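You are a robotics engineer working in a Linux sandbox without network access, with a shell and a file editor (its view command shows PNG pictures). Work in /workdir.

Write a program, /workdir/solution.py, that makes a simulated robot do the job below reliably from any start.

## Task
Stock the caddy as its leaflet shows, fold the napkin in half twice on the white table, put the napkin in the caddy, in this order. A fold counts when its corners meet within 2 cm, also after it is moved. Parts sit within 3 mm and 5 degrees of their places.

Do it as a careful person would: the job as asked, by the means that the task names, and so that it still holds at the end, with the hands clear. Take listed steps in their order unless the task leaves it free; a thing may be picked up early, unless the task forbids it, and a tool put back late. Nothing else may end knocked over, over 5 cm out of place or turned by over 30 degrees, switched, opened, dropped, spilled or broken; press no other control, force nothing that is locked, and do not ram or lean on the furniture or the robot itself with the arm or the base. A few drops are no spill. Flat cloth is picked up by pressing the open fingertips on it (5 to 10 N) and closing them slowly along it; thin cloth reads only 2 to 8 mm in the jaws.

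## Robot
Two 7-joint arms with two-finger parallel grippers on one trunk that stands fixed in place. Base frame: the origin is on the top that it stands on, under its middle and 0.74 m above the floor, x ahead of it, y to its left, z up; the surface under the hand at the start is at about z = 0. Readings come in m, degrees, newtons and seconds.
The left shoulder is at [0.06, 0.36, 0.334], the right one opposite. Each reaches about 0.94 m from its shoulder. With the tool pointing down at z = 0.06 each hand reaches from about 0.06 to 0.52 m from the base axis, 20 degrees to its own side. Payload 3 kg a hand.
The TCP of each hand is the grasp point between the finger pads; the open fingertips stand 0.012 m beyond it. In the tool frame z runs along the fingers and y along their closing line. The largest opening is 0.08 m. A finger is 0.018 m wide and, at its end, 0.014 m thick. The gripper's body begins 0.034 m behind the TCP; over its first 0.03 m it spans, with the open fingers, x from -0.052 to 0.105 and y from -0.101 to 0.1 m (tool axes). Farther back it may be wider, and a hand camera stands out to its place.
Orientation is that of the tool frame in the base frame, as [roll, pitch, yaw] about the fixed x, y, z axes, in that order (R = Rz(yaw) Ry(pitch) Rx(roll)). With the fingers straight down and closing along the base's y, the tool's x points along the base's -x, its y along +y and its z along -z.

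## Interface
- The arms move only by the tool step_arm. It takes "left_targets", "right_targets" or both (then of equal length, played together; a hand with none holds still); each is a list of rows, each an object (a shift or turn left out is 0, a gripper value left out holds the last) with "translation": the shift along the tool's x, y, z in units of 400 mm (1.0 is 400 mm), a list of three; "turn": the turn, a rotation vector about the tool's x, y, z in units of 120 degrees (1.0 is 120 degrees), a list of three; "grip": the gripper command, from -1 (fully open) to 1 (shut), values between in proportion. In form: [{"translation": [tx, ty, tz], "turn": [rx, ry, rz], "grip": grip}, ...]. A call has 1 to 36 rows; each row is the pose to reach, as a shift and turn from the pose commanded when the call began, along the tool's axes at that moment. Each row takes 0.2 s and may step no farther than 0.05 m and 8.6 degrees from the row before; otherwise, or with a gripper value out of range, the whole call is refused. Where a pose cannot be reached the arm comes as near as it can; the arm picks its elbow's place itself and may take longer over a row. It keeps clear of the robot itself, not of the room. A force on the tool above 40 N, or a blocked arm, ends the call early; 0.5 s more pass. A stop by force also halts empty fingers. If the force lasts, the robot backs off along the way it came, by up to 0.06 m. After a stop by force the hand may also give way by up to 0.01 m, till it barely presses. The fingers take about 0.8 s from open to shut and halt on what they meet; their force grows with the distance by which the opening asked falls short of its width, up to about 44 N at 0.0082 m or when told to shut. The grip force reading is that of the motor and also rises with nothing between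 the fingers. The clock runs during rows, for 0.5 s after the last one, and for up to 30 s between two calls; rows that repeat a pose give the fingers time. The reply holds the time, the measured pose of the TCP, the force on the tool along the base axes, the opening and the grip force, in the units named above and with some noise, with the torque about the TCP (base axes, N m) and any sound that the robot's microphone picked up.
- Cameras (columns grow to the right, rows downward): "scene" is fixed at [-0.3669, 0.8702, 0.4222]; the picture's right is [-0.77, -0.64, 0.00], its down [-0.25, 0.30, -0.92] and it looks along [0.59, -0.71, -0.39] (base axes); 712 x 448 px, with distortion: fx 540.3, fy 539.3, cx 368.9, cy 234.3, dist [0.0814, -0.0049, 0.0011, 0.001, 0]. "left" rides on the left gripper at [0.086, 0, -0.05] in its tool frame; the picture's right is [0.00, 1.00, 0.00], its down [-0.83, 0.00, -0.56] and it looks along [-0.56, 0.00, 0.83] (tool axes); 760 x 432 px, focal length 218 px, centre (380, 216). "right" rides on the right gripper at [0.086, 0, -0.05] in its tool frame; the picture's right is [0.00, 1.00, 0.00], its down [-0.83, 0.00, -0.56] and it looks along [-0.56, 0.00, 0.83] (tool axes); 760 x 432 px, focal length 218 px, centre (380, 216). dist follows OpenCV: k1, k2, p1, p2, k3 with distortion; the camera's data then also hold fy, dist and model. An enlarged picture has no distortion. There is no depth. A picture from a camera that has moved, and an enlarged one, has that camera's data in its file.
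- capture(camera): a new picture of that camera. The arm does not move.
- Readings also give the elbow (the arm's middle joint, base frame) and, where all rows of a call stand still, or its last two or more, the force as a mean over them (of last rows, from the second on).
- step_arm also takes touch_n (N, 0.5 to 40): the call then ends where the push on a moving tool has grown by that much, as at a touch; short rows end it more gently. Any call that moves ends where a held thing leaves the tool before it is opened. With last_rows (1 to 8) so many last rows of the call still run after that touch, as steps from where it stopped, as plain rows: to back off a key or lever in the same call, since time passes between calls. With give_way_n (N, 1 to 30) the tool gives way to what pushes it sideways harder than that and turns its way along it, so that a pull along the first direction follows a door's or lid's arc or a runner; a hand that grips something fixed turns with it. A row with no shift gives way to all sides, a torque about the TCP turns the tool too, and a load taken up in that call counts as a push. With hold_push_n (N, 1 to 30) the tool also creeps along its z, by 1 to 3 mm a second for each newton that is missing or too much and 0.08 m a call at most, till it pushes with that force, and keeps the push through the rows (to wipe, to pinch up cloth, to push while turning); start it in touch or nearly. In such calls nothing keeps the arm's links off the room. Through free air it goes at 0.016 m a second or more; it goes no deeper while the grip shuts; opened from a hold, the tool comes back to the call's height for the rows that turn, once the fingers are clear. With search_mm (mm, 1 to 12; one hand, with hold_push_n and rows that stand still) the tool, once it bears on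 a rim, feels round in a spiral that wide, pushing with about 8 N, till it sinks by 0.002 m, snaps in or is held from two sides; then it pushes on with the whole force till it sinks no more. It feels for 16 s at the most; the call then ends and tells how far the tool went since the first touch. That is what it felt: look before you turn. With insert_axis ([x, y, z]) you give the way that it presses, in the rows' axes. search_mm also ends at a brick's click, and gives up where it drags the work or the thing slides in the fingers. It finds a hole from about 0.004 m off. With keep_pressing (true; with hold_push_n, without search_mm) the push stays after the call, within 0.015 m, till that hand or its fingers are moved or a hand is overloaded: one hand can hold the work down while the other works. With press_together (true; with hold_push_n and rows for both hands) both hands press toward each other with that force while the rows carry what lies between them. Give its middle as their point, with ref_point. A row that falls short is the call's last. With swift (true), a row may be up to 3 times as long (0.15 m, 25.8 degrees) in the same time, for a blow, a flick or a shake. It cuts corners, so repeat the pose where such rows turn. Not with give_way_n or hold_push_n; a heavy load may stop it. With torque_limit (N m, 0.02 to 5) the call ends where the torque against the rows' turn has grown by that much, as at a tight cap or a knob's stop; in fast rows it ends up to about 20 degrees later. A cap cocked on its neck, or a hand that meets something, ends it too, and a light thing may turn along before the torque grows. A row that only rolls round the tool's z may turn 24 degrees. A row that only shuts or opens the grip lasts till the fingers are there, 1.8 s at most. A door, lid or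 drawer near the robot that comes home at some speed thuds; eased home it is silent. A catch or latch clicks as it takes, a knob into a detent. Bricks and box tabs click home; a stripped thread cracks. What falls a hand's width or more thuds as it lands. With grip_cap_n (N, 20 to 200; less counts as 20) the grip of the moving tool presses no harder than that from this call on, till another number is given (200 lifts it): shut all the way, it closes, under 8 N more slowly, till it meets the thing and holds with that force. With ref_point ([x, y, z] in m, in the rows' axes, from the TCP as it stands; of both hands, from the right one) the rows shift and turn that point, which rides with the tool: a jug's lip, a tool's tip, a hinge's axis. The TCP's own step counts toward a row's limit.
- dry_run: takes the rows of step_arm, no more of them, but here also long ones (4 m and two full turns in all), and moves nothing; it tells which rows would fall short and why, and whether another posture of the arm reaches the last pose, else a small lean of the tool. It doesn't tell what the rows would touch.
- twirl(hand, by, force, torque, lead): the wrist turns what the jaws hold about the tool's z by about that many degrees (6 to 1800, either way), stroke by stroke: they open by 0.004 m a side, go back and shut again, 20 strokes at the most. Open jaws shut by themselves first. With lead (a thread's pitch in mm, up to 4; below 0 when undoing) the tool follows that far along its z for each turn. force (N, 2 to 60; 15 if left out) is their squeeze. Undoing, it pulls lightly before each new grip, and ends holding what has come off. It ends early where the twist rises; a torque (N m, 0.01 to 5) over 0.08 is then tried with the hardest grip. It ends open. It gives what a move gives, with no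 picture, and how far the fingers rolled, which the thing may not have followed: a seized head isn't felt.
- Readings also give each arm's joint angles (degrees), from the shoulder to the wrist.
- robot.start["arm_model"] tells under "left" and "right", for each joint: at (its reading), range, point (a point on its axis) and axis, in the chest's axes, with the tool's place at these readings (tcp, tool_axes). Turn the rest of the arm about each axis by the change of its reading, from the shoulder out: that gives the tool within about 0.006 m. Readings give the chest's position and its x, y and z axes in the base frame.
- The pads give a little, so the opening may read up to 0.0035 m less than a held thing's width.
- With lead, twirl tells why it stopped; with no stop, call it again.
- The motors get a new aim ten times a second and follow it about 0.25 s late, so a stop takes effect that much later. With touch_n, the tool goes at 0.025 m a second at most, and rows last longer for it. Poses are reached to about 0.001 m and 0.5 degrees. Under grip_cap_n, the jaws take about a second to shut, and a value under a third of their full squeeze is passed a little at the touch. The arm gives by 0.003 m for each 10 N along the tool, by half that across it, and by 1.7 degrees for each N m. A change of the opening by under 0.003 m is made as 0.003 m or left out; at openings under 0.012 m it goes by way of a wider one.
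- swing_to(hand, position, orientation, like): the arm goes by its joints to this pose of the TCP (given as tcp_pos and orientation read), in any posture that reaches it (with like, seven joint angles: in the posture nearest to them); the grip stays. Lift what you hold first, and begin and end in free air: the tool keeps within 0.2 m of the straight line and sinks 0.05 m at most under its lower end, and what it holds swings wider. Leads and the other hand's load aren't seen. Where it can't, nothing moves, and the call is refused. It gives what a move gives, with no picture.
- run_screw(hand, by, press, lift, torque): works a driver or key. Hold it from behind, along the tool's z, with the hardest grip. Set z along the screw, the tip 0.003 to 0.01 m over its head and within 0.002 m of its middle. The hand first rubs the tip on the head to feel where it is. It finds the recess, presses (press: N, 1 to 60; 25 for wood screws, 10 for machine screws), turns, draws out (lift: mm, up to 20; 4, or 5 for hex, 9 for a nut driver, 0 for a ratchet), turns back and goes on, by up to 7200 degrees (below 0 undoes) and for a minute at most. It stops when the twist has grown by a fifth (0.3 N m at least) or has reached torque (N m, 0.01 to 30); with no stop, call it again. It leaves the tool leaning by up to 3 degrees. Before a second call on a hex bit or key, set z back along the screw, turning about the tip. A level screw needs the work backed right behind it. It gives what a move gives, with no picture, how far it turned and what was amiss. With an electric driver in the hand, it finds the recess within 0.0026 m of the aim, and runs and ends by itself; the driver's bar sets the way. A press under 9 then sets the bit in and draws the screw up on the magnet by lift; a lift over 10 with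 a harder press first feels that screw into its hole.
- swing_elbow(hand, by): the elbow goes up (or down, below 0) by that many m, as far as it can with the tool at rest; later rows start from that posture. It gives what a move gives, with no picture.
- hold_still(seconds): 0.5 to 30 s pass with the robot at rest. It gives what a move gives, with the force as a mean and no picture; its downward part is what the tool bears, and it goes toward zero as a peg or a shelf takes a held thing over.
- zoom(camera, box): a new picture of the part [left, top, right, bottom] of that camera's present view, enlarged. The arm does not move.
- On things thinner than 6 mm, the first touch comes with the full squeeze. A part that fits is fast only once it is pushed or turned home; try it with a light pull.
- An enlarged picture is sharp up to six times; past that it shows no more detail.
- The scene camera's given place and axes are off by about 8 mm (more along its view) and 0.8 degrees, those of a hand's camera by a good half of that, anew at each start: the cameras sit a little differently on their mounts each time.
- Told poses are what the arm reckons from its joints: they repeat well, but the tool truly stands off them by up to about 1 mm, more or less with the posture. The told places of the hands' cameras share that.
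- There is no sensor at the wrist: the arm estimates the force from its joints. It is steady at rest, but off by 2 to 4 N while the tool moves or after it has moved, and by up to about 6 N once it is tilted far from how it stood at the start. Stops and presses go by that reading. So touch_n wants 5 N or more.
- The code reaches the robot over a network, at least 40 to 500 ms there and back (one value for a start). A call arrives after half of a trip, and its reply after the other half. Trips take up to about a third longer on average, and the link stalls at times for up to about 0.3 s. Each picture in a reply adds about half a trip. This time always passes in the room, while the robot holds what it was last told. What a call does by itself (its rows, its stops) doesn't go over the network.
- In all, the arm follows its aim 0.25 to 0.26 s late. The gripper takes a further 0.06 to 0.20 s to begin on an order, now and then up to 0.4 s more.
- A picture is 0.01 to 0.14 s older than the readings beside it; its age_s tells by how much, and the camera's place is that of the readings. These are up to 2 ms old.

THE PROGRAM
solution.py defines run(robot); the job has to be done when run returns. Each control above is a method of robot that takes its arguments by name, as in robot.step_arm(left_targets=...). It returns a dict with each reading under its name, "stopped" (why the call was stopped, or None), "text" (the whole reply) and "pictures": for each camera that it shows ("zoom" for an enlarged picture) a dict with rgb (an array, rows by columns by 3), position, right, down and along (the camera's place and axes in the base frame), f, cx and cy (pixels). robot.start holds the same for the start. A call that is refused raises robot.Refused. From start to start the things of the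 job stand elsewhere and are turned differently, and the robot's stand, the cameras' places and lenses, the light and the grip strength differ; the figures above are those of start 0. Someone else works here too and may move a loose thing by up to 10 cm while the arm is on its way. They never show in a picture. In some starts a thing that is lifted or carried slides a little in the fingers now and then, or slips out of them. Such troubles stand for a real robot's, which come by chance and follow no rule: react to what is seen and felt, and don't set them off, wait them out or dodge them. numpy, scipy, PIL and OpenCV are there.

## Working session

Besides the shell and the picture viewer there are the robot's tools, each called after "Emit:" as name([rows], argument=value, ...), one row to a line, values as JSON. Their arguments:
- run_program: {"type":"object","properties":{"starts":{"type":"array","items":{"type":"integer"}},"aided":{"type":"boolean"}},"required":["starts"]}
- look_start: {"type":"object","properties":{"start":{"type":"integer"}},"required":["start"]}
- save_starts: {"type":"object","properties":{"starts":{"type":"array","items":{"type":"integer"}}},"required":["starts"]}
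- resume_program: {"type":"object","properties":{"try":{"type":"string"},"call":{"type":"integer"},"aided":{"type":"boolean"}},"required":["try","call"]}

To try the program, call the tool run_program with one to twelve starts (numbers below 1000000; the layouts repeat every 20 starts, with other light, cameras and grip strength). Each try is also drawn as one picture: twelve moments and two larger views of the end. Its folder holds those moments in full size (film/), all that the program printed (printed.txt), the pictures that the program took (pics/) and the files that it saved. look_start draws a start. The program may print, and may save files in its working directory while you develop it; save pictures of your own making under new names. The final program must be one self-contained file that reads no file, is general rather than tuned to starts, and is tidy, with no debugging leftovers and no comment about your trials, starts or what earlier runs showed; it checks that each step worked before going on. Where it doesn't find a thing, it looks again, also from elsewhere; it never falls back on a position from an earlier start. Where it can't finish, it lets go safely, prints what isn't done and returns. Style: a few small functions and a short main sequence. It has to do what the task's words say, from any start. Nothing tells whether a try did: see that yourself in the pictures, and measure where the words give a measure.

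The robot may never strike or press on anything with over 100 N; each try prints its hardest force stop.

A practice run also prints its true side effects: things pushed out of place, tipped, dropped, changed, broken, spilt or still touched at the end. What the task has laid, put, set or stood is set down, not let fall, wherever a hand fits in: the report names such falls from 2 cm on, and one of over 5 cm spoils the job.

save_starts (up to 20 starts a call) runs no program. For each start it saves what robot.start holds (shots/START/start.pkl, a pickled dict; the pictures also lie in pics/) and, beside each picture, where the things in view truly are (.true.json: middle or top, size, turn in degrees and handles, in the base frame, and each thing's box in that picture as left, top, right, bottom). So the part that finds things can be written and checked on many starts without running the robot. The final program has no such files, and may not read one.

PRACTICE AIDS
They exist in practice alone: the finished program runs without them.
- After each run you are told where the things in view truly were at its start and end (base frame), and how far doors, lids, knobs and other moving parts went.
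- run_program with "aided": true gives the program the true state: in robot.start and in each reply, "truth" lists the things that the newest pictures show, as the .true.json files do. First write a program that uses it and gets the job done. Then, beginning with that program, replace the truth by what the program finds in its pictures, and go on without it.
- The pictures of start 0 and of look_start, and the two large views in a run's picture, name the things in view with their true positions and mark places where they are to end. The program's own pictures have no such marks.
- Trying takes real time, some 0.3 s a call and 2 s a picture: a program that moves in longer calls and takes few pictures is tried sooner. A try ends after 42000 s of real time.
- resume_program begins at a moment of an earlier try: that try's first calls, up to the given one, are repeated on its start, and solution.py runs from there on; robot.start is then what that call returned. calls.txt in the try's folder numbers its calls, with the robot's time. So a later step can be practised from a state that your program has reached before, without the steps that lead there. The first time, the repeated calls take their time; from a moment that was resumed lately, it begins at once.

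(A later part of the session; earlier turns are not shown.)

View /workdir/view/m.jpg

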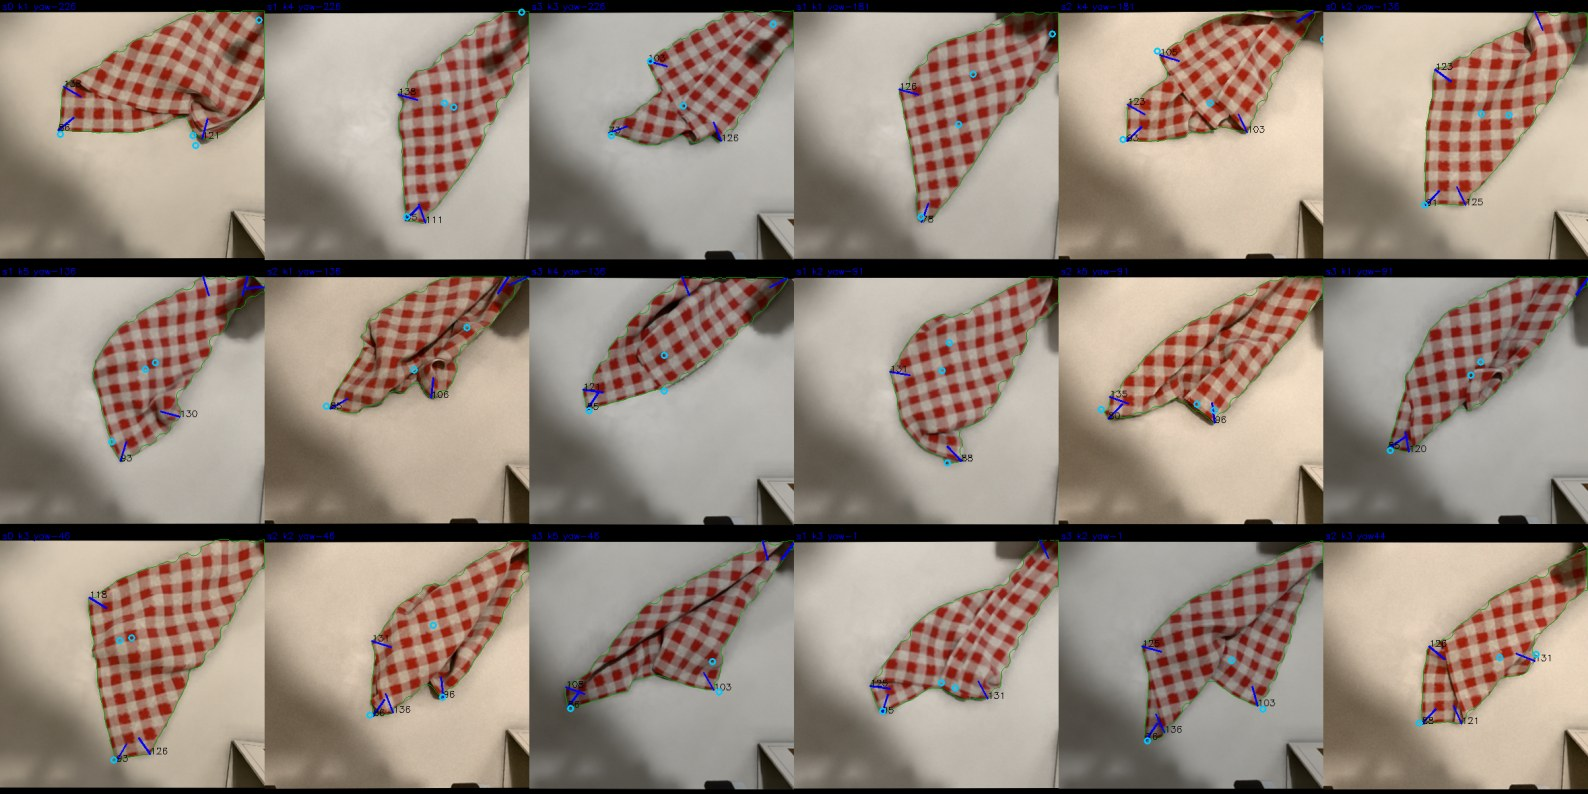

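```bash
cd /workdir && ls -la . src exp && wc -l src/* exp/*
```

```text
.:
total 128
drwxr-xr-x 10 agent agent  4096 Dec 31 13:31 .
drwxr-xr-x 22 root  root   4096 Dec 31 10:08 ..
drwxr-xr-x  2 agent agent  4096 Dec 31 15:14 __pycache__
-rwxr-xr-x  1 agent agent   105 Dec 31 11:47 build.sh
-rwxr-xr-x  1 agent agent   284 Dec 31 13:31 cs.sh
drwxr-xr-x  3 agent agent  4096 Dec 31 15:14 exp
-rw-r--r--  1 agent agent   490 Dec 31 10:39 jl.py
-rw-r--r--  1 agent agent  2757 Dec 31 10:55 kin.py
-rw-r--r--  1 agent agent   622 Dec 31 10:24 mont.py
-rw-r--r--  1 agent agent   684 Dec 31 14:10 off.py
drwxr-xr-x  2 agent agent  4096 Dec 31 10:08 pics
-rwxr-xr-x  1 agent agent   199 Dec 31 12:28 pr.sh
drwxr-xr-x 52 agent agent  4096 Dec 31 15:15 runs
-rwxr-xr-x  1 agent agent   262 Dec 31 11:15 sh.sh
drwxr-xr-x 22 agent agent  4096 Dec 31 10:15 shots
-rw-r--r--  1 agent agent 39428 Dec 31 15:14 solution.py
drwxr-xr-x  2 agent agent  4096 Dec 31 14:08 src
drwxr-xr-x  3 agent agent  4096 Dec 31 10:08 start0
-rw-r--r--  1 agent agent   687 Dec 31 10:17 tools_truth.py
drwxr-xr-x  2 agent agent  4096 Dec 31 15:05 view
-rw-r--r--  1 agent agent   954 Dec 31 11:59 viz.py

exp:
total 48
drwxr-xr-x  3 agent agent 4096 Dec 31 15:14 .
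drwxr-xr-x 10 agent agent 4096 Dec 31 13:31 ..
-rw-r--r--  1 agent agent 4658 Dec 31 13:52 cl.py
-rw-r--r--  1 agent agent 2432 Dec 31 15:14 dev.py
-rw-r--r--  1 agent agent 1283 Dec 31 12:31 e10.py
-rw-r--r--  1 agent agent 1035 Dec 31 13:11 e11.py
-rw-r--r--  1 agent agent 3578 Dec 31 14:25 e12.py
-rw-r--r--  1 agent agent 1092 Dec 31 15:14 e13.py
-rw-r--r--  1 agent agent 1858 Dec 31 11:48 e8.py
-rw-r--r--  1 agent agent 2206 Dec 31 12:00 e9.py
drwxr-xr-x  2 agent agent 4096 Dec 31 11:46 old

src:
total 48
drwxr-xr-x  2 agent agent 4096 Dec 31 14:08 .
drwxr-xr-x 10 agent agent 4096 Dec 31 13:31 ..
-rw-r--r--  1 agent agent 8952 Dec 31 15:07 10_motion.py
-rw-r--r--  1 agent agent 3562 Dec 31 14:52 20_sight.py
-rw-r--r--  1 agent agent 2704 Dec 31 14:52 30_parts.py
-rw-r--r--  1 agent agent 5945 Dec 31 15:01 35_partsight.py
-rw-r--r--  1 agent agent 8158 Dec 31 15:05 40_stock.py
-rw-r--r--  1 agent agent 1925 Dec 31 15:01 50_clothsight.py
    210 src/10_motion.py
     79 src/20_sight.py
     52 src/30_parts.py
    106 src/35_partsight.py
    156 src/40_stock.py
     39 src/50_clothsight.py
     83 exp/cl.py
     44 exp/dev.py
     21 exp/e10.py
     25 exp/e11.py
     60 exp/e12.py
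     22 exp/e13.py
     36 exp/e8.py
     42 exp/e9.py
      0 exp/old
    975 totalwc: exp/old: Is a directory
```

```bash
cd /workdir && cat src/00*.py src/10_motion.py src/20_sight.py
```

```text
"""Stocks the table caddy as its leaflet shows, folds the napkin in half twice and lays it in the caddy."""
from collections import namedtuple
from itertools import combinations, product

import cv2
import numpy as np
from scipy import ndimage
from scipy.optimize import least_squares
from scipy.spatial.transform import Rotation

SIDE = {"left": 1, "right": -1}
UP = np.array([0.0, 0.0, 1.0])
WIDEST = 0.08
FLIP = Rotation.from_euler("y", 180, degrees=True)


class Trouble(Exception):
    """A step did not work."""


def at(spot, z):
    return np.array([spot[0], spot[1], z], float)


def towards(degrees):
    angle = np.radians(degrees)
    return np.stack([np.cos(angle), np.sin(angle)], -1)


def heading(vector):
    return np.degrees(np.arctan2(vector[1], vector[0]))


def length(vector):
    return np.linalg.norm(vector, axis=-1)


def wrapped(degrees, middle=0.0, period=360.0):
    return (degrees - middle + period / 2) % period - period / 2 + middle


# ---------------------------------------------------------------- arms

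class Pose(namedtuple("Pose", "x y z yaw tilt lean", defaults=(0.0, 0.0))):
    """Fingers down. Yaw 0 has the camera on the robot's side, tilt raises the camera, lean tips the hand sideways."""

    @property
    def place(self):
        return np.array(self[:3])

    @property
    def spot(self):
        return np.array(self[:2])

    @property
    def turn(self):
        return Rotation.from_euler("xyz", [self.lean, self.tilt, self.yaw], degrees=True) * FLIP

    def height(self, z):
        return self._replace(z=z)

    def shifted(self, across=(0.0, 0.0), up=0.0):
        return self._replace(x=self.x + across[0], y=self.y + across[1], z=self.z + up)

    def leaning(self, bearing, angle):
        """The same place and yaw, with the wrist tipped by that angle towards the bearing."""
        tilt, lean = angle * towards(self.yaw - bearing)
        return self._replace(tilt=tilt, lean=lean)


class Linkage:
    """One arm's kinematics, to tell beforehand what posture a move leads to."""

    def __init__(self, hand, start):
        self.side = SIDE[hand]
        self.model = {key: np.array(value) for key, value in start["arm_model"][hand].items()}
        self.chest = np.array(start["chest position"]), np.array(start["chest axes"]).T
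        self.shoulder = (self.chest[0] + self.chest[1] @ self.model["point"][0])[:2]

    def forward(self, joints):
        model, (shift, turn), axes, points = self.model, self.chest, [], []
        spins = Rotation.from_rotvec(model["axis"] * (joints - model["at"])[:, None], degrees=True).as_matrix()
        for axis, point, spin in zip(model["axis"], model["point"], spins):
            axes.append(turn @ axis)
            points.append(turn @ point + shift)
            shift, turn = shift + turn @ (point - spin @ point), turn @ spin
        return turn @ model["tcp"] + shift, turn @ model["tool_axes"].T, np.array(axes), np.array(points)

    def solve(self, joints, pose, rounds=3):
        joints, place, turn = np.array(joints, float), pose.place, pose.turn.as_matrix()
        for _ in range(rounds):
            tcp, tool, axes, points = self.forward(joints)
            miss = np.r_[place - tcp, Rotation.from_matrix(turn @ tool.T).as_rotvec()]
            slope = np.vstack([np.cross(axes, tcp - points).T, axes.T])
            step = np.degrees(slope.T @ np.linalg.solve(slope @ slope.T + 1e-5 * np.eye(6), miss))
            joints += step / max(1.0, np.abs(step).max() / 20)
        return joints

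    def middle_yaw(self, spot):
        return heading(spot - self.shoulder) + self.side * self.model["range"][6].mean()

    def unwound(self, pose):
        """The same pose with its yaw counted the way round that the wrist can turn."""
        return pose._replace(yaw=wrapped(pose.yaw, self.middle_yaw(pose.spot)))

    def easy_posture(self, pose):
        """Joint angles for a pose with the elbow straight up."""
        pose, bearing = self.unwound(pose), heading(pose.spot - self.shoulder)
        joints = np.array([-self.side * bearing, 10, 0, 120, 0, 50, self.side * (pose.yaw - bearing)])
        for _ in range(4):
            joints[0], joints[2] = joints[0] + joints[2] / 2, joints[2] / 2
            joints = self.solve(joints, pose, 5)
        return joints

    def follows(self, joints, poses, spare=0.5):
        """Whether the arm gets through the poses with its joints off their ends and its elbow tucked in."""
        low, high = self.model["range"].T
        for pose in poses:
            joints = self.solve(joints, pose)
            tcp, _, _, points = self.forward(joints)
            if (length(tcp - pose.place) > 0.003 or min(*(joints - low), *(high - joints)) < spare
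                    or self.side * (points[3][1] - self.shoulder[1]) > 0.17):
                return False
        return True


def between(routes, speed=0.2):
    """Cuts routes of equally many poses, one for each hand, into rows."""
    routes = np.array(routes, float)
    rows = []
    for first, last in zip(routes.swapaxes(0, 1), routes.swapaxes(0, 1)[1:]):
        step = last - first
        count = int(max(length(step[:, :3]).max() / (0.2 * speed), length(step[:, 3:]).max() / 7.5)) + 1
        rows += [first + step * (row + 1) / count for row in range(count)]
    return [[Pose(*pose) for pose in track] for track in np.swapaxes(rows, 0, 1)]


class Arms:
    """The robot's controls in base coordinates, with its newest readings."""

    def __init__(self, robot):
        self.robot = robot
        self.now = dict(robot.start)
        self.links = {hand: Linkage(hand, robot.start) for hand in SIDE}
        self.mount = np.zeros(6)

    def call(self, name, **arguments):
        try:
            reply = getattr(self.robot, name)(**arguments)
        except self.robot.Refused as refusal:
            raise Trouble(f"{name} was refused: {refusal}") from None
        self.now.update(reply)
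        return reply

    def pose(self, hand):
        turn = Rotation.from_euler("xyz", self.now[hand + "_orientation"], degrees=True)
        lean, tilt, yaw = (turn * FLIP).as_euler("xyz", degrees=True)
        return self.links[hand].unwound(Pose(*self.now[hand + "_tcp_pos"], yaw, tilt, lean))

    def gap(self, hand):
        return self.now[hand + "_finger_gap"]

    def rows(self, hand, poses, gaps):
        here = self.pose(hand)
        back = here.turn.inv()
        rows = [{"translation": (back.apply(pose.place - here.place) / 0.4).tolist(),
                 "turn": ((back * pose.turn).as_rotvec(degrees=True) / 120).tolist()} for pose in poses]
        for row, gap in zip(rows, gaps):
            row["grip"] = float(np.clip(1 - 2 * gap / WIDEST, -1, 1))
        return rows

    def travel(self, routes, speed=0.2, gap=None, **options):
        """Takes the hands together through their poses on straight lines."""
        lines = [[self.pose(hand), *map(self.links[hand].unwound, route)] for hand, route in routes.items()]
        tracks = dict(zip(routes, between(lines, speed)))
        for hand, track in tracks.items():
            if not self.links[hand].follows(self.now[hand + "_joint angles"], track):
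                raise Trouble(f"the {hand} arm cannot make a move safely")
        for first in range(0, len(track), 36):
            reply = self.call("step_arm", **options, **{
                hand + "_targets": self.rows(hand, track[first:first + 36], [] if gap is None else [gap])
                for hand, track in tracks.items()})
            if "out of reach" in reply["text"] or reply["stopped"] and "touch_n" not in options:
                raise Trouble(f"a move ended early: {reply['stopped'] or 'out of reach'}")
            if reply["stopped"]:
                break
        return reply

    def move(self, hand, *route, **options):
        return self.travel({hand: route}, **options)

    def settle(self, hand, *route, **options):
        """A move that takes out what the arm falls short by at its end."""
        if len(route) > 1 or length(self.pose(hand).place - route[0].place) > 0.002:
            self.move(hand, *route, **options)
        for _ in range(2):
            if length(self.pose(hand).spot - route[-1].spot) > 0.0004:
                self.move(hand, route[-1])

    def swing(self, hand, pose):
        """Goes through free air by the joints, which also brings the elbow back up."""
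        self.call("swing_to", hand=hand, position=pose.place.tolist(),
                  orientation=pose.turn.as_euler("xyz", degrees=True).tolist(),
                  like=self.links[hand].easy_posture(pose).tolist())
        if length(self.pose(hand).place - pose.place) > 0.01:
            raise Trouble(f"the {hand} arm did not get where it was sent")

    def grip(self, hands, gaps, **options):
        targets = {hand + "_targets": self.rows(hand, [self.pose(hand)] * len(gaps), gaps) for hand in hands}
        return self.call("step_arm", **targets, **options)


# ---------------------------------------------------------------- sight

EYE = np.array([0.086, 0.0, -0.05])
EYE_AXES = np.array([[0.0, 1.0, 0.0], [-0.827, 0.0, -0.562], [-0.562, 0.0, 0.827]])
FOCAL, FRAME = 218, np.array([760, 432])


class View:
    """A hand camera's picture. The mount is the camera's shift and turn from its told pose, in its own axes."""

    def __init__(self, picture, mount):
        self.rgb = np.asarray(picture["rgb"], np.float32)
        self.white = np.median(self.rgb[self.rgb[..., 2] >= np.percentile(self.rgb[..., 2], 85)], 0)
        self.told = np.array(picture["position"]), np.array([picture[key] for key in ("right", "down", "along")])
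        self.focal, self.centre = picture["f"], np.array([picture["cx"], picture["cy"]])
        self.remount(mount)

    def remount(self, mount):
        place, axes = self.told
        self.place = place + mount[:3] @ axes
        self.axes = Rotation.from_rotvec(mount[3:]).as_matrix() @ axes

    def pixels(self, points):
        seen = (points - self.place) @ self.axes.T
        return seen[..., :2] / np.maximum(seen[..., 2:], 1e-3) * self.focal + self.centre

    def spots(self, pixels, z):
        """Where the rays through these pixels meet a level plane."""
        rays = (pixels - self.centre) / self.focal @ self.axes[:2] + self.axes[2]
        return self.place[:2] + rays[..., :2] * ((z - self.place[2]) / rays[..., 2])[..., None]


class Chart:
    """A level plane of a view redrawn from straight above, rows along x and columns along y."""

    def __init__(self, view, middle, reach, z, step=0.001):
        self.origin, self.step = np.asarray(middle) - reach, step
        count = int(2 * reach / step) + 1
        self.grid = self.origin + step * np.dstack(np.indices((count, count)))
        pixels = view.pixels(np.dstack([self.grid, np.full((count, count), z)]))
        self.rgb = cv2.remap(view.rgb, pixels.astype(np.float32), None, cv2.INTER_LINEAR)
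        self.logs = np.log((cv2.GaussianBlur(self.rgb, (0, 0), 1) + 6) / (view.white + 6))

    @property
    def shades(self):
        """Red over green, green over blue and brightness, as logarithms that are zero for white."""
        return np.dstack([-np.diff(self.logs), self.logs[..., 1]])

    def outline(self, mask):
        contours, _ = cv2.findContours(mask.astype(np.uint8), cv2.RETR_EXTERNAL, cv2.CHAIN_APPROX_NONE)
        return self.origin + self.step * max(contours, key=cv2.contourArea)[:, 0, ::-1]

    def read(self, layer, spots):
        cells = np.clip(np.round((spots - self.origin) / self.step).astype(int), 0, len(layer) - 1)
        return layer[cells[..., 0], cells[..., 1]]


def disc(radius):
    return cv2.getStructuringElement(cv2.MORPH_ELLIPSE, (2 * radius + 1,) * 2)


def opened(mask, radius):
    return cv2.morphologyEx(mask.astype(np.uint8), cv2.MORPH_OPEN, disc(radius))


def closed(mask, radius):
    return cv2.morphologyEx(mask.astype(np.uint8), cv2.MORPH_CLOSE, disc(radius))


def look(arms, middle, reach, z):
    """The right hand's picture of a level disc, enlarged as far as that allows."""
    pose = arms.pose("right")
    rim = np.array([at(middle + reach * way, z) for way in towards(np.arange(0, 360, 15))])
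    seen = (pose.turn.inv().apply(rim - pose.place) - EYE) @ EYE_AXES.T
    pixels = np.clip(seen[:, :2] / np.maximum(seen[:, 2:], 0.01) * FOCAL + FRAME / 2, 0, FRAME).round()
    reply = arms.call("zoom", camera="right", box=[int(edge) for edge in (*pixels.min(0), *pixels.max(0))])
    return View(reply["pictures"]["zoom"], arms.mount)cat: 'src/00*.py': No such file or directory
```

```bash
cd /workdir && cat src/30_parts.py src/35_partsight.py src/40_stock.py src/50_clothsight.py
```

```text
# ---------------------------------------------------------------- the caddy and its parts

CADDY_SIZE, CADDY_TOP = np.array([0.304, 0.24]), 0.022
TRAY_SIZE, TRAY_MIDDLE, TRAY_FLOOR = np.array([0.228, 0.228]), np.array([-0.029, 0.0]), 0.006
HOLES = np.array([(0.12, 0.0864), (0.12, 0.0288), (0.12, -0.0288), (0.12, -0.0864)])

# A mark is what a thing is known by: level circles at a height above its foot, and the shade at their centre.
Mark = namedtuple("Mark", "height radii shade")
HOLE_MARKS = [Mark(0.016, (radius, radius + 0.0016), None) for radius in (0.0182, 0.0182, 0.0202, 0.0232)]
WHITE, GREY, BLACK = (0, 0, -0.4), (0.22, 0.5, -1.6), (0.15, 0.15, -2.2)
RED, AMBER, YELLOW = (1.08, 0.7, -1.8), (0.61, 1.45, -1.8), (0.29, 1.6, -0.9)

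# In the leaflet's order. The seat is the height of the foot once the part is in its place.
Part = namedtuple("Part", "name radius height grip_height grip_width hole seat mark")
PARTS = [
    Part("salt shaker", 0.0175, 0.068, 0.046, 0.035, 0, TRAY_FLOOR, Mark(0.068, (0.0115, 0.0132), WHITE)),
    Part("pepper shaker", 0.0175, 0.068, 0.046, 0.035, 1, TRAY_FLOOR, Mark(0.068, (0.0115, 0.0132), GREY)),
    Part("sauce bottle", 0.0195, 0.115, 0.106, 0.017, 2, TRAY_FLOOR, Mark(0.115, (0.007, 0.0085), RED)),
    Part("honey pot", 0.0225, 0.05, 0.048, 0.045, 3, TRAY_FLOOR, Mark(0.05, (0.0185, 0.0227), AMBER)),
    Part("honey pot lid", 0.0225, 0.029, 0.028, 0.016, 3, 0.05, Mark(0.01, (0.0227,), YELLOW)),
    Part("salt cap", 0.017, 0.015, 0.016, 0.034, 0, 0.064, Mark(0.0135, (0.017,), WHITE)),
    Part("pepper cap", 0.017, 0.015, 0.016, 0.034, 1, 0.064, Mark(0.0135, (0.017,), WHITE)),
    Part("sauce cap", 0.012, 0.018, 0.016, 0.024, 2, 0.106, Mark(0.018, (0.0115,), BLACK)),
]


class Caddy(namedtuple("Caddy", "x y angle")):
    """Its own first axis points from the tray to the row of holes."""

    @property
    def axes(self):
        return towards(np.array([self.angle, self.angle + 90]))

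    @property
    def corners(self):
        return self.spot(np.array([(1, 1), (1, -1), (-1, -1), (-1, 1)]) * CADDY_SIZE / 2)

    def spot(self, own=(0.0, 0.0)):
        return self[:2] + np.asarray(own) @ self.axes

    def beyond(self, spots, size=CADDY_SIZE, middle=(0.0, 0.0)):
        return (np.abs((spots - self.spot(middle)) @ self.axes.T) - size / 2).max(-1)

    def seat(self, part):
        return at(self.spot(HOLES[part.hole]), part.seat)

    def uppermost(self, hole, placed):
        """The mark and the foot of whatever shows on top at a hole."""
        stack = [(part.mark, self.seat(part)) for part in placed if part.hole == hole]
        return stack[-1] if stack else (HOLE_MARKS[hole], at(self.spot(HOLES[hole]), TRAY_FLOOR))


def ring_scores(chart, radii):
    """For each cell, how much of the circles round it shows as an edge; 1 is all of them."""
    slopes = np.gradient(chart.logs, axis=0) + 1j * np.gradient(chart.logs, axis=1)
    edges = (slopes ** 2).sum(-1)
    edges /= cv2.dilate(np.abs(edges), disc(2)) + 4e-4
    reach = int(max(radii) / chart.step) + 3
    around = np.arange(-reach, reach + 1)[:, None] + 1j * np.arange(-reach, reach + 1)
    weights = sum(np.exp(-(np.abs(around) - radius / chart.step) ** 2 / 0.8) for radius in radii)
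    kernel = weights / weights.sum() * np.exp(2j * np.angle(around))
    return cv2.filter2D(edges.real, -1, kernel.real) + cv2.filter2D(edges.imag, -1, kernel.imag)


def pinpoint(view, mark, foot, reach):
    """The exact foot of a thing that stands within reach of the given one, and how clearly it shows."""
    chart = Chart(view, foot[:2], reach + max(mark.radii) + 0.003, foot[2] + mark.height, 0.0004)
    scores = ring_scores(chart, mark.radii) * (length(chart.grid - foot[:2]) < reach)
    peak = chart.grid[np.unravel_index(scores.argmax(), scores.shape)]
    weights = np.maximum(scores - 0.8 * scores.max(), 1e-9) * (length(chart.grid - peak) < 0.001)
    return at(np.average(chart.grid.reshape(-1, 2), 0, weights.ravel()), foot[2]), scores.max()


def search(views, mark, foot, reach, taken):
    """The rough foot of a thing that at least two views agree on, away from the spots already taken."""
    layers = []
    for view in views:
        chart = Chart(view, foot[:2], reach + 0.03, foot[2] + mark.height)
        likeness = np.exp(-length((cv2.blur(chart.shades, (7, 7)) - mark.shade) / (0.3, 0.6, 1.2)) ** 2)
        layers.append(cv2.dilate(ring_scores(chart, mark.radii) * likeness, disc(8)))
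    scores = cv2.blur(np.sort(layers, 0)[-3:-1].mean(0), (7, 7)) * (length(chart.grid - foot[:2]) < reach)
    for other in taken:
        scores[length(chart.grid - other[:2]) < 0.026] = 0
    print('     search %.2f'%scores.max(),end='') #DEBUG
    best = chart.grid[np.unravel_index(scores.argmax(), scores.shape)]
    print('/%.2f'%scores[length(chart.grid-best)>0.026].max(),end='') #DEBUG
    return at(best, foot[2]) if scores.max() > 0.15 else None


def rough_caddy(view):
    """The wooden rectangle of the right size, turned so that its holes lie on the side away from the robot."""
    chart = Chart(view, view.place[:2], 0.45, CADDY_TOP, 0.0015)
    wood = closed(opened((chart.shades[..., :2] > (0.15, 0.3)).all(-1), 2), 3)
    patches, count = ndimage.label(opened(ndimage.binary_fill_holes(wood), 18))
    for patch in range(1, count + 1):
        middle, size, angle = cv2.minAreaRect(np.float32(chart.outline(patches == patch)))
        if np.abs(sorted(size, reverse=True) - CADDY_SIZE).max() < 0.03:
            holes = cv2.dilate(ring_scores(chart, (0.0185, 0.0205, 0.0235)), disc(8))
            ways = [Caddy(*middle, wrapped(angle + 90 * (size[0] < size[1]) + turn)) for turn in (0, 180)]
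            return max(ways, key=lambda caddy: chart.read(holes, caddy.spot(HOLES)).sum())
    return None


def align(views, marks, feet, mount):
    """Finds how the camera sits on its mount and where the things stand, so that all views agree."""
    heights = feet[:, 2] + [mark.height for mark in marks]
    for reach in (0.015, 0.004):
        found = [[pinpoint(view, mark, foot, reach) for mark, foot in zip(marks, feet)] for view in views]
        pixels = [view.pixels(np.c_[[foot[:2] for foot, _ in row], heights]) for view, row in zip(views, found)]
        weights = np.clip(np.array([[score for _, score in row] for row in found]) / 0.2 - 1, 0.01, 1)[..., None]

        def misses(guess):
            spots = guess[6:].reshape(-1, 2)
            for view in views:
                view.remount(guess[:6])
            seen = np.array([view.spots(row, heights) for view, row in zip(views, pixels)])
            row_length = length(spots[0] - spots[3]) - length(HOLES[0] - HOLES[3])
            return np.r_[(weights * (seen - spots)).ravel(), row_length, 0.05 * guess[:6]]

        guess = least_squares(misses, np.r_[mount, feet[:, :2].ravel()], loss="soft_l1", f_scale=0.0003).x
        misses(guess)
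        mount, feet = guess[:6], np.c_[guess[6:].reshape(-1, 2), feet[:, 2]]
    return mount, feet


def find_caddy(arms):
    for y in (-0.42, -0.2, -0.5):
        arms.move("right", Pose(0.46, y, 0.3, 0, 30))
        caddy = rough_caddy(View(arms.call("capture", camera="right")["pictures"]["right"], arms.mount))
        if caddy:
            return caddy
    raise Trouble("the caddy is not in sight")


def survey(arms, placed, loose):
    """Turns the wrist above the caddy and gives the caddy's pose and the feet of the loose parts."""
    caddy = find_caddy(arms)
    spot, views = caddy.spot((0.015, 0)), []
    for height, reach, turns in ((0.21, 0.19, (120, 30, -60, -150)), (0.26, 0.3, (-110, -20, 70, 150))):
        for turn in turns:
            arms.move("right", Pose(*spot, height, arms.links["right"].middle_yaw(spot) + turn))
            views.append(look(arms, caddy.spot(), reach, CADDY_TOP))
        marks, feet = map(list, zip(*(caddy.uppermost(hole, placed) for hole in range(4))))
        for part in loose:
            foot = search(views, part.mark, at(caddy.spot(), TRAY_FLOOR), reach + 0.03, feet)
            if foot is None and part == PARTS[len(placed)]:
                foot = search(views, part.mark, caddy.seat(part), 0.012, [])
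            if foot is None:
                break
            marks.append(part.mark)
            feet.append(foot if caddy.beyond(foot[:2]) < 0 else at(foot, 0))
        else:
            arms.mount, feet = align(views, marks, np.array(feet), arms.mount)
            caddy = Caddy(*feet[:4, :2].mean(0), heading(feet[0] - feet[3]) - 90)
            return Caddy(*caddy.spot(-HOLES.mean(0)), caddy.angle), dict(zip(loose, feet[4:]))
    raise Trouble(f"the {part.name} is nowhere to be seen standing")


# ---------------------------------------------------------------- stocking

OVER_PARTS = 0.16


def hand_points(gap):
    """Points that fill the fingers, the gripper's body, its camera and the wrist, in the tool's axes."""
    boxes = [((-0.009, 0.009), (gap / 2, gap / 2 + 0.014), (-0.01, 0.012)),
             ((-0.01, 0.01), (gap / 2, gap / 2 + 0.03), (-0.034, -0.015)),
             ((-0.03, 0.03), (0, 0.101), (-0.1, -0.034)),
             ((-0.055, -0.03), (0, 0.016), (-0.08, -0.045)),
             ((0.075, 0.11), (0, 0.016), (-0.08, -0.045)),
             ((0.03, 0.11), (0, 0.016), (-0.1, -0.07)),
             ((-0.05, 0.05), (0, 0.05), (-0.28, -0.27))]
    half = np.array([point for box in boxes
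                     for point in product(*(np.linspace(*span, int(np.ptp(span) / 0.012) + 2) for span in box))])
    return np.vstack([half, half * (1, -1, 1)])


def clearance(pose, hand, caddy, standing):
    """The hand's room from the caddy and the parts. On the outer side it has to keep close over the caddy."""
    points = pose.place + pose.turn.apply(hand)
    spots, heights = points[:, :2], points[:, 2]
    frame = np.max([caddy.beyond(spots), -caddy.beyond(spots, TRAY_SIZE, TRAY_MIDDLE), heights - CADDY_TOP], 0)
    room = [frame.min(), spots[:, 1].min() - caddy.corners[:, 1].min() + 0.045]
    for part, foot in standing.items():
        away, over = length(spots - foot[:2]), heights - foot[2]
        room += [np.maximum(away - part.radius, over - 0.65 * part.height).min(),
                 np.maximum(away - max(part.mark.radii) - 0.002, over - part.height).min()]
    return min(room)


def carrying_route(part, pick, put, standing):
    """From the grasp to above the place, no higher than it takes to pass over what stands near the way."""
    way = np.linspace(pick.spot, put.spot, 20)
    level = max(pick.z + 0.06, put.z + 0.045)
    for other, foot in standing.items():
        near = length(way - foot[:2]).min() < other.radius + part.radius + 0.015
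        level = max(level, foot[2] + other.height + (part.grip_height + 0.015 if near else 0.005))
    bend = pick.shifted(0.15 * (put.spot - pick.spot)) if pick.tilt else pick
    return [pick.shifted(up=0.025), bend.height(level), put.height(max(level, put.z + 0.075))]


def plan_transfer(links, part, source, caddy, standing):
    """The roomiest and most upright way of holding the hand in which the arm can make the whole transfer."""
    hand = hand_points(part.grip_width + 0.014)
    options = []
    for tilt in (0, 5, 15, 25, 32):
        ends = [{yaw: links.unwound(Pose(*foot, yaw, tilt).shifted(up=part.grip_height)) for yaw in range(0, 360, 5)}
                for foot in (source, caddy.seat(part))]
        rooms = [{yaw: clearance(pose, hand, caddy, standing) for yaw, pose in end.items()} for end in ends]
        for yaw, spin in product(ends[0], range(-150, 181, 30)):
            pick, put = ends[0][yaw], ends[1][(yaw + spin) % 360]
            room = min(rooms[0][yaw], rooms[1][(yaw + spin) % 360], 0.01)
            strain = sum(abs(pose.yaw - heading(pose.spot - links.shoulder)) for pose in (pick, put))
            if room > 0:
                options.append((tilt + abs(spin) + strain / 20 - 3000 * room, pick, put))
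    hopeless = set()
    for _, pick, put in sorted(options):
        if pick not in hopeless:
            route = [pick, *carrying_route(part, pick, put, standing), put]
            if links.follows(links.easy_posture(put), between([route[::-1]])[0], 2.5):
                return pick, put
            hopeless.add(pick)
    raise Trouble(f"there is no safe way to move the {part.name}")


def sighted(arms, mark, foot):
    """How far off its expected place a thing under the hand stands."""
    found, score = pinpoint(look(arms, foot[:2], 0.045, foot[2] + mark.height), mark, foot, 0.025)
    print('     sighted',np.round(1000*(found-foot)[:2],1),'%.2f'%score) #DEBUG
    if score < 0.2 or length(found - foot) > 0.005:
        raise Trouble("something is not where it should stand")
    return (found - foot)[:2]


def holds(arms, part):
    return abs(arms.gap("right") - part.grip_width + 0.001) < 0.004


def take(arms, part, foot, pick, route):
    halfway = route[-1].shifted((pick.spot - route[-1].spot) / 2)
    arms.move("right", arms.pose("right").height(OVER_PARTS), halfway.height(OVER_PARTS), route[1],
              gap=part.grip_width + 0.014)
    pick = pick.shifted(sighted(arms, part.mark, foot))
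    arms.settle("right", pick.height(foot[2] + part.height + 0.022))
    if arms.move("right", pick, speed=0.025, touch_n=8)["stopped"] and arms.pose("right").z > pick.z + 0.003:
        raise Trouble(f"the fingers met something beside the {part.name}")
    arms.settle("right", pick)
    arms.grip(["right"], [0])
    if not holds(arms, part):
        raise Trouble(f"the {part.name} is not between the fingers")
    arms.move("right", *route[:2], route[2])


def lower_into_place(arms, part, put):
    """Lowers the part by touch. Where it meets a rim, it is lifted off and tried close by."""
    depth = (CADDY_TOP if part.seat == TRAY_FLOOR else TRAY_FLOOR + PARTS[part.hole].height) - part.seat
    ways = towards(put.yaw + np.array([0, 180, 90, 270, 45, 225, 135, 315]))
    for offset in [(0, 0), *(0.002 * ways[:4]), *(0.004 * ways)]:
        over = put.shifted(offset, depth + 0.01)
        arms.settle("right", arms.pose("right").height(over.z), over, speed=0.1)
        arms.move("right", put.shifted(offset, -0.005), speed=0.015, touch_n=6)
        print('     lowered',np.round(1000*np.array(offset),1),round(1000*(arms.pose('right').z-put.z),1)) #DEBUG
        if not holds(arms, part):
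            raise Trouble(f"the {part.name} slipped out")
        if arms.pose("right").z < put.z + 0.55 * depth:
            return
    raise Trouble(f"the {part.name} does not go into its place")


def place(arms, part, caddy, placed, put):
    if not holds(arms, part):
        raise Trouble(f"the {part.name} slipped out")
    offset = sighted(arms, *caddy.uppermost(part.hole, placed))
    lower_into_place(arms, part, put.shifted(offset))
    if part.name.endswith("cap"):
        reply = arms.grip(["right"], [0] * 8, hold_push_n=28, insert_axis=put.turn.inv().apply(-UP).tolist())
        if "snap" not in reply["text"] and arms.pose("right").z > put.z + 0.0005:
            raise Trouble(f"the {part.name} did not click")
    arms.grip(["right"], [part.grip_width + 0.012])
    arms.move("right", arms.pose("right").shifted(up=0.07))
    sighted(arms, part.mark, caddy.seat(part) + at(offset, 0))


def stock_caddy(arms):
    caddy, feet = survey(arms, [], PARTS)
    for count, part in enumerate(PARTS):
        placed, waiting = PARTS[:count], PARTS[count + 1:]
        in_hand = False
        for tries_left in range(3, -1, -1):
            print(part.name,arms.now['time_s']) #DEBUG
            try:
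                if in_hand:
                    put = put.shifted(caddy.seat(part)[:2] - put.spot)
                    arms.move("right", put.height(arms.pose("right").z))
                else:
                    twin = min((other for other in feet if other.mark == part.mark and other not in placed),
                               key=lambda other: length(feet[other] - caddy.seat(part)))
                    feet[part], feet[twin] = feet[twin], feet[part]
                    standing = {other: feet[other] for other in waiting}
                    standing |= {other: caddy.seat(other) for other in placed if other.hole != part.hole}
                    pick, put = plan_transfer(arms.links["right"], part, feet[part], caddy, standing)
                    take(arms, part, feet[part], pick, carrying_route(part, pick, put, standing))
                place(arms, part, caddy, placed, put)
                break
            except Trouble as trouble:
                print('TROUBLE',trouble) #DEBUG
                if not tries_left:
                    raise
                in_hand = holds(arms, part)
                arms.move("right", arms.pose("right").height(0.2))
                caddy, feet = survey(arms, placed, waiting if in_hand else [part, *waiting])
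    return caddy


# ---------------------------------------------------------------- seeing the napkin

Tip = namedtuple("Tip", "spot inward angle")


class Napkin:
    """The checked cloth as it lies in a chart."""

    def __init__(self, chart):
        red, yellow, _ = np.moveaxis(chart.shades, 2, 0)
        self.chart, self.dye = chart, red - 0.6 * np.maximum(yellow, 0)
        patches, count = ndimage.label(closed(opened(self.dye > 0.09, 1), 10))
        checks = ndimage.sum_labels(self.dye > 0.5, patches, np.arange(count + 1))
        if checks[1:].max(initial=0) < 1000:
            raise Trouble("the napkin is not in sight")
        self.mask = ndimage.binary_fill_holes(patches == 1 + checks[1:].argmax())
        self.outline = chart.outline(self.mask)
        self.area = self.mask.sum() * chart.step ** 2
        self.middle = chart.grid[self.mask].mean(0)

    def tips(self):
        """The outline's sharp points, each with the heading that leads into the cloth and its angle."""
        around = towards(np.arange(0, 360, 5)) * np.array([0.02, 0.028, 0.036])[:, None, None]
        covered = self.chart.read(self.mask, self.outline[:, None, None] + around)
        angles = 360 * covered.mean((1, 2))
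        tips = []
        for index in np.argsort(angles):
            spot = self.outline[index]
            if angles[index] < 140 and all(length(spot - tip.spot) > 0.03 for tip in tips):
                tips.append(Tip(spot, heading(around[covered[index]].sum(0)), angles[index]))
        return tips

    def bears(self, pose, width):
        """How much of the worse placed fingertip would stand on cloth."""
        along, across = np.meshgrid(np.linspace(-0.008, 0.008, 5), width / 2 + np.linspace(0.001, 0.013, 5))
        pad = along[..., None] * towards(pose.yaw) + across[..., None] * towards(pose.yaw + 90)
        return min(self.chart.read(self.mask, pose.spot + side * pad).mean() for side in (1, -1))
```

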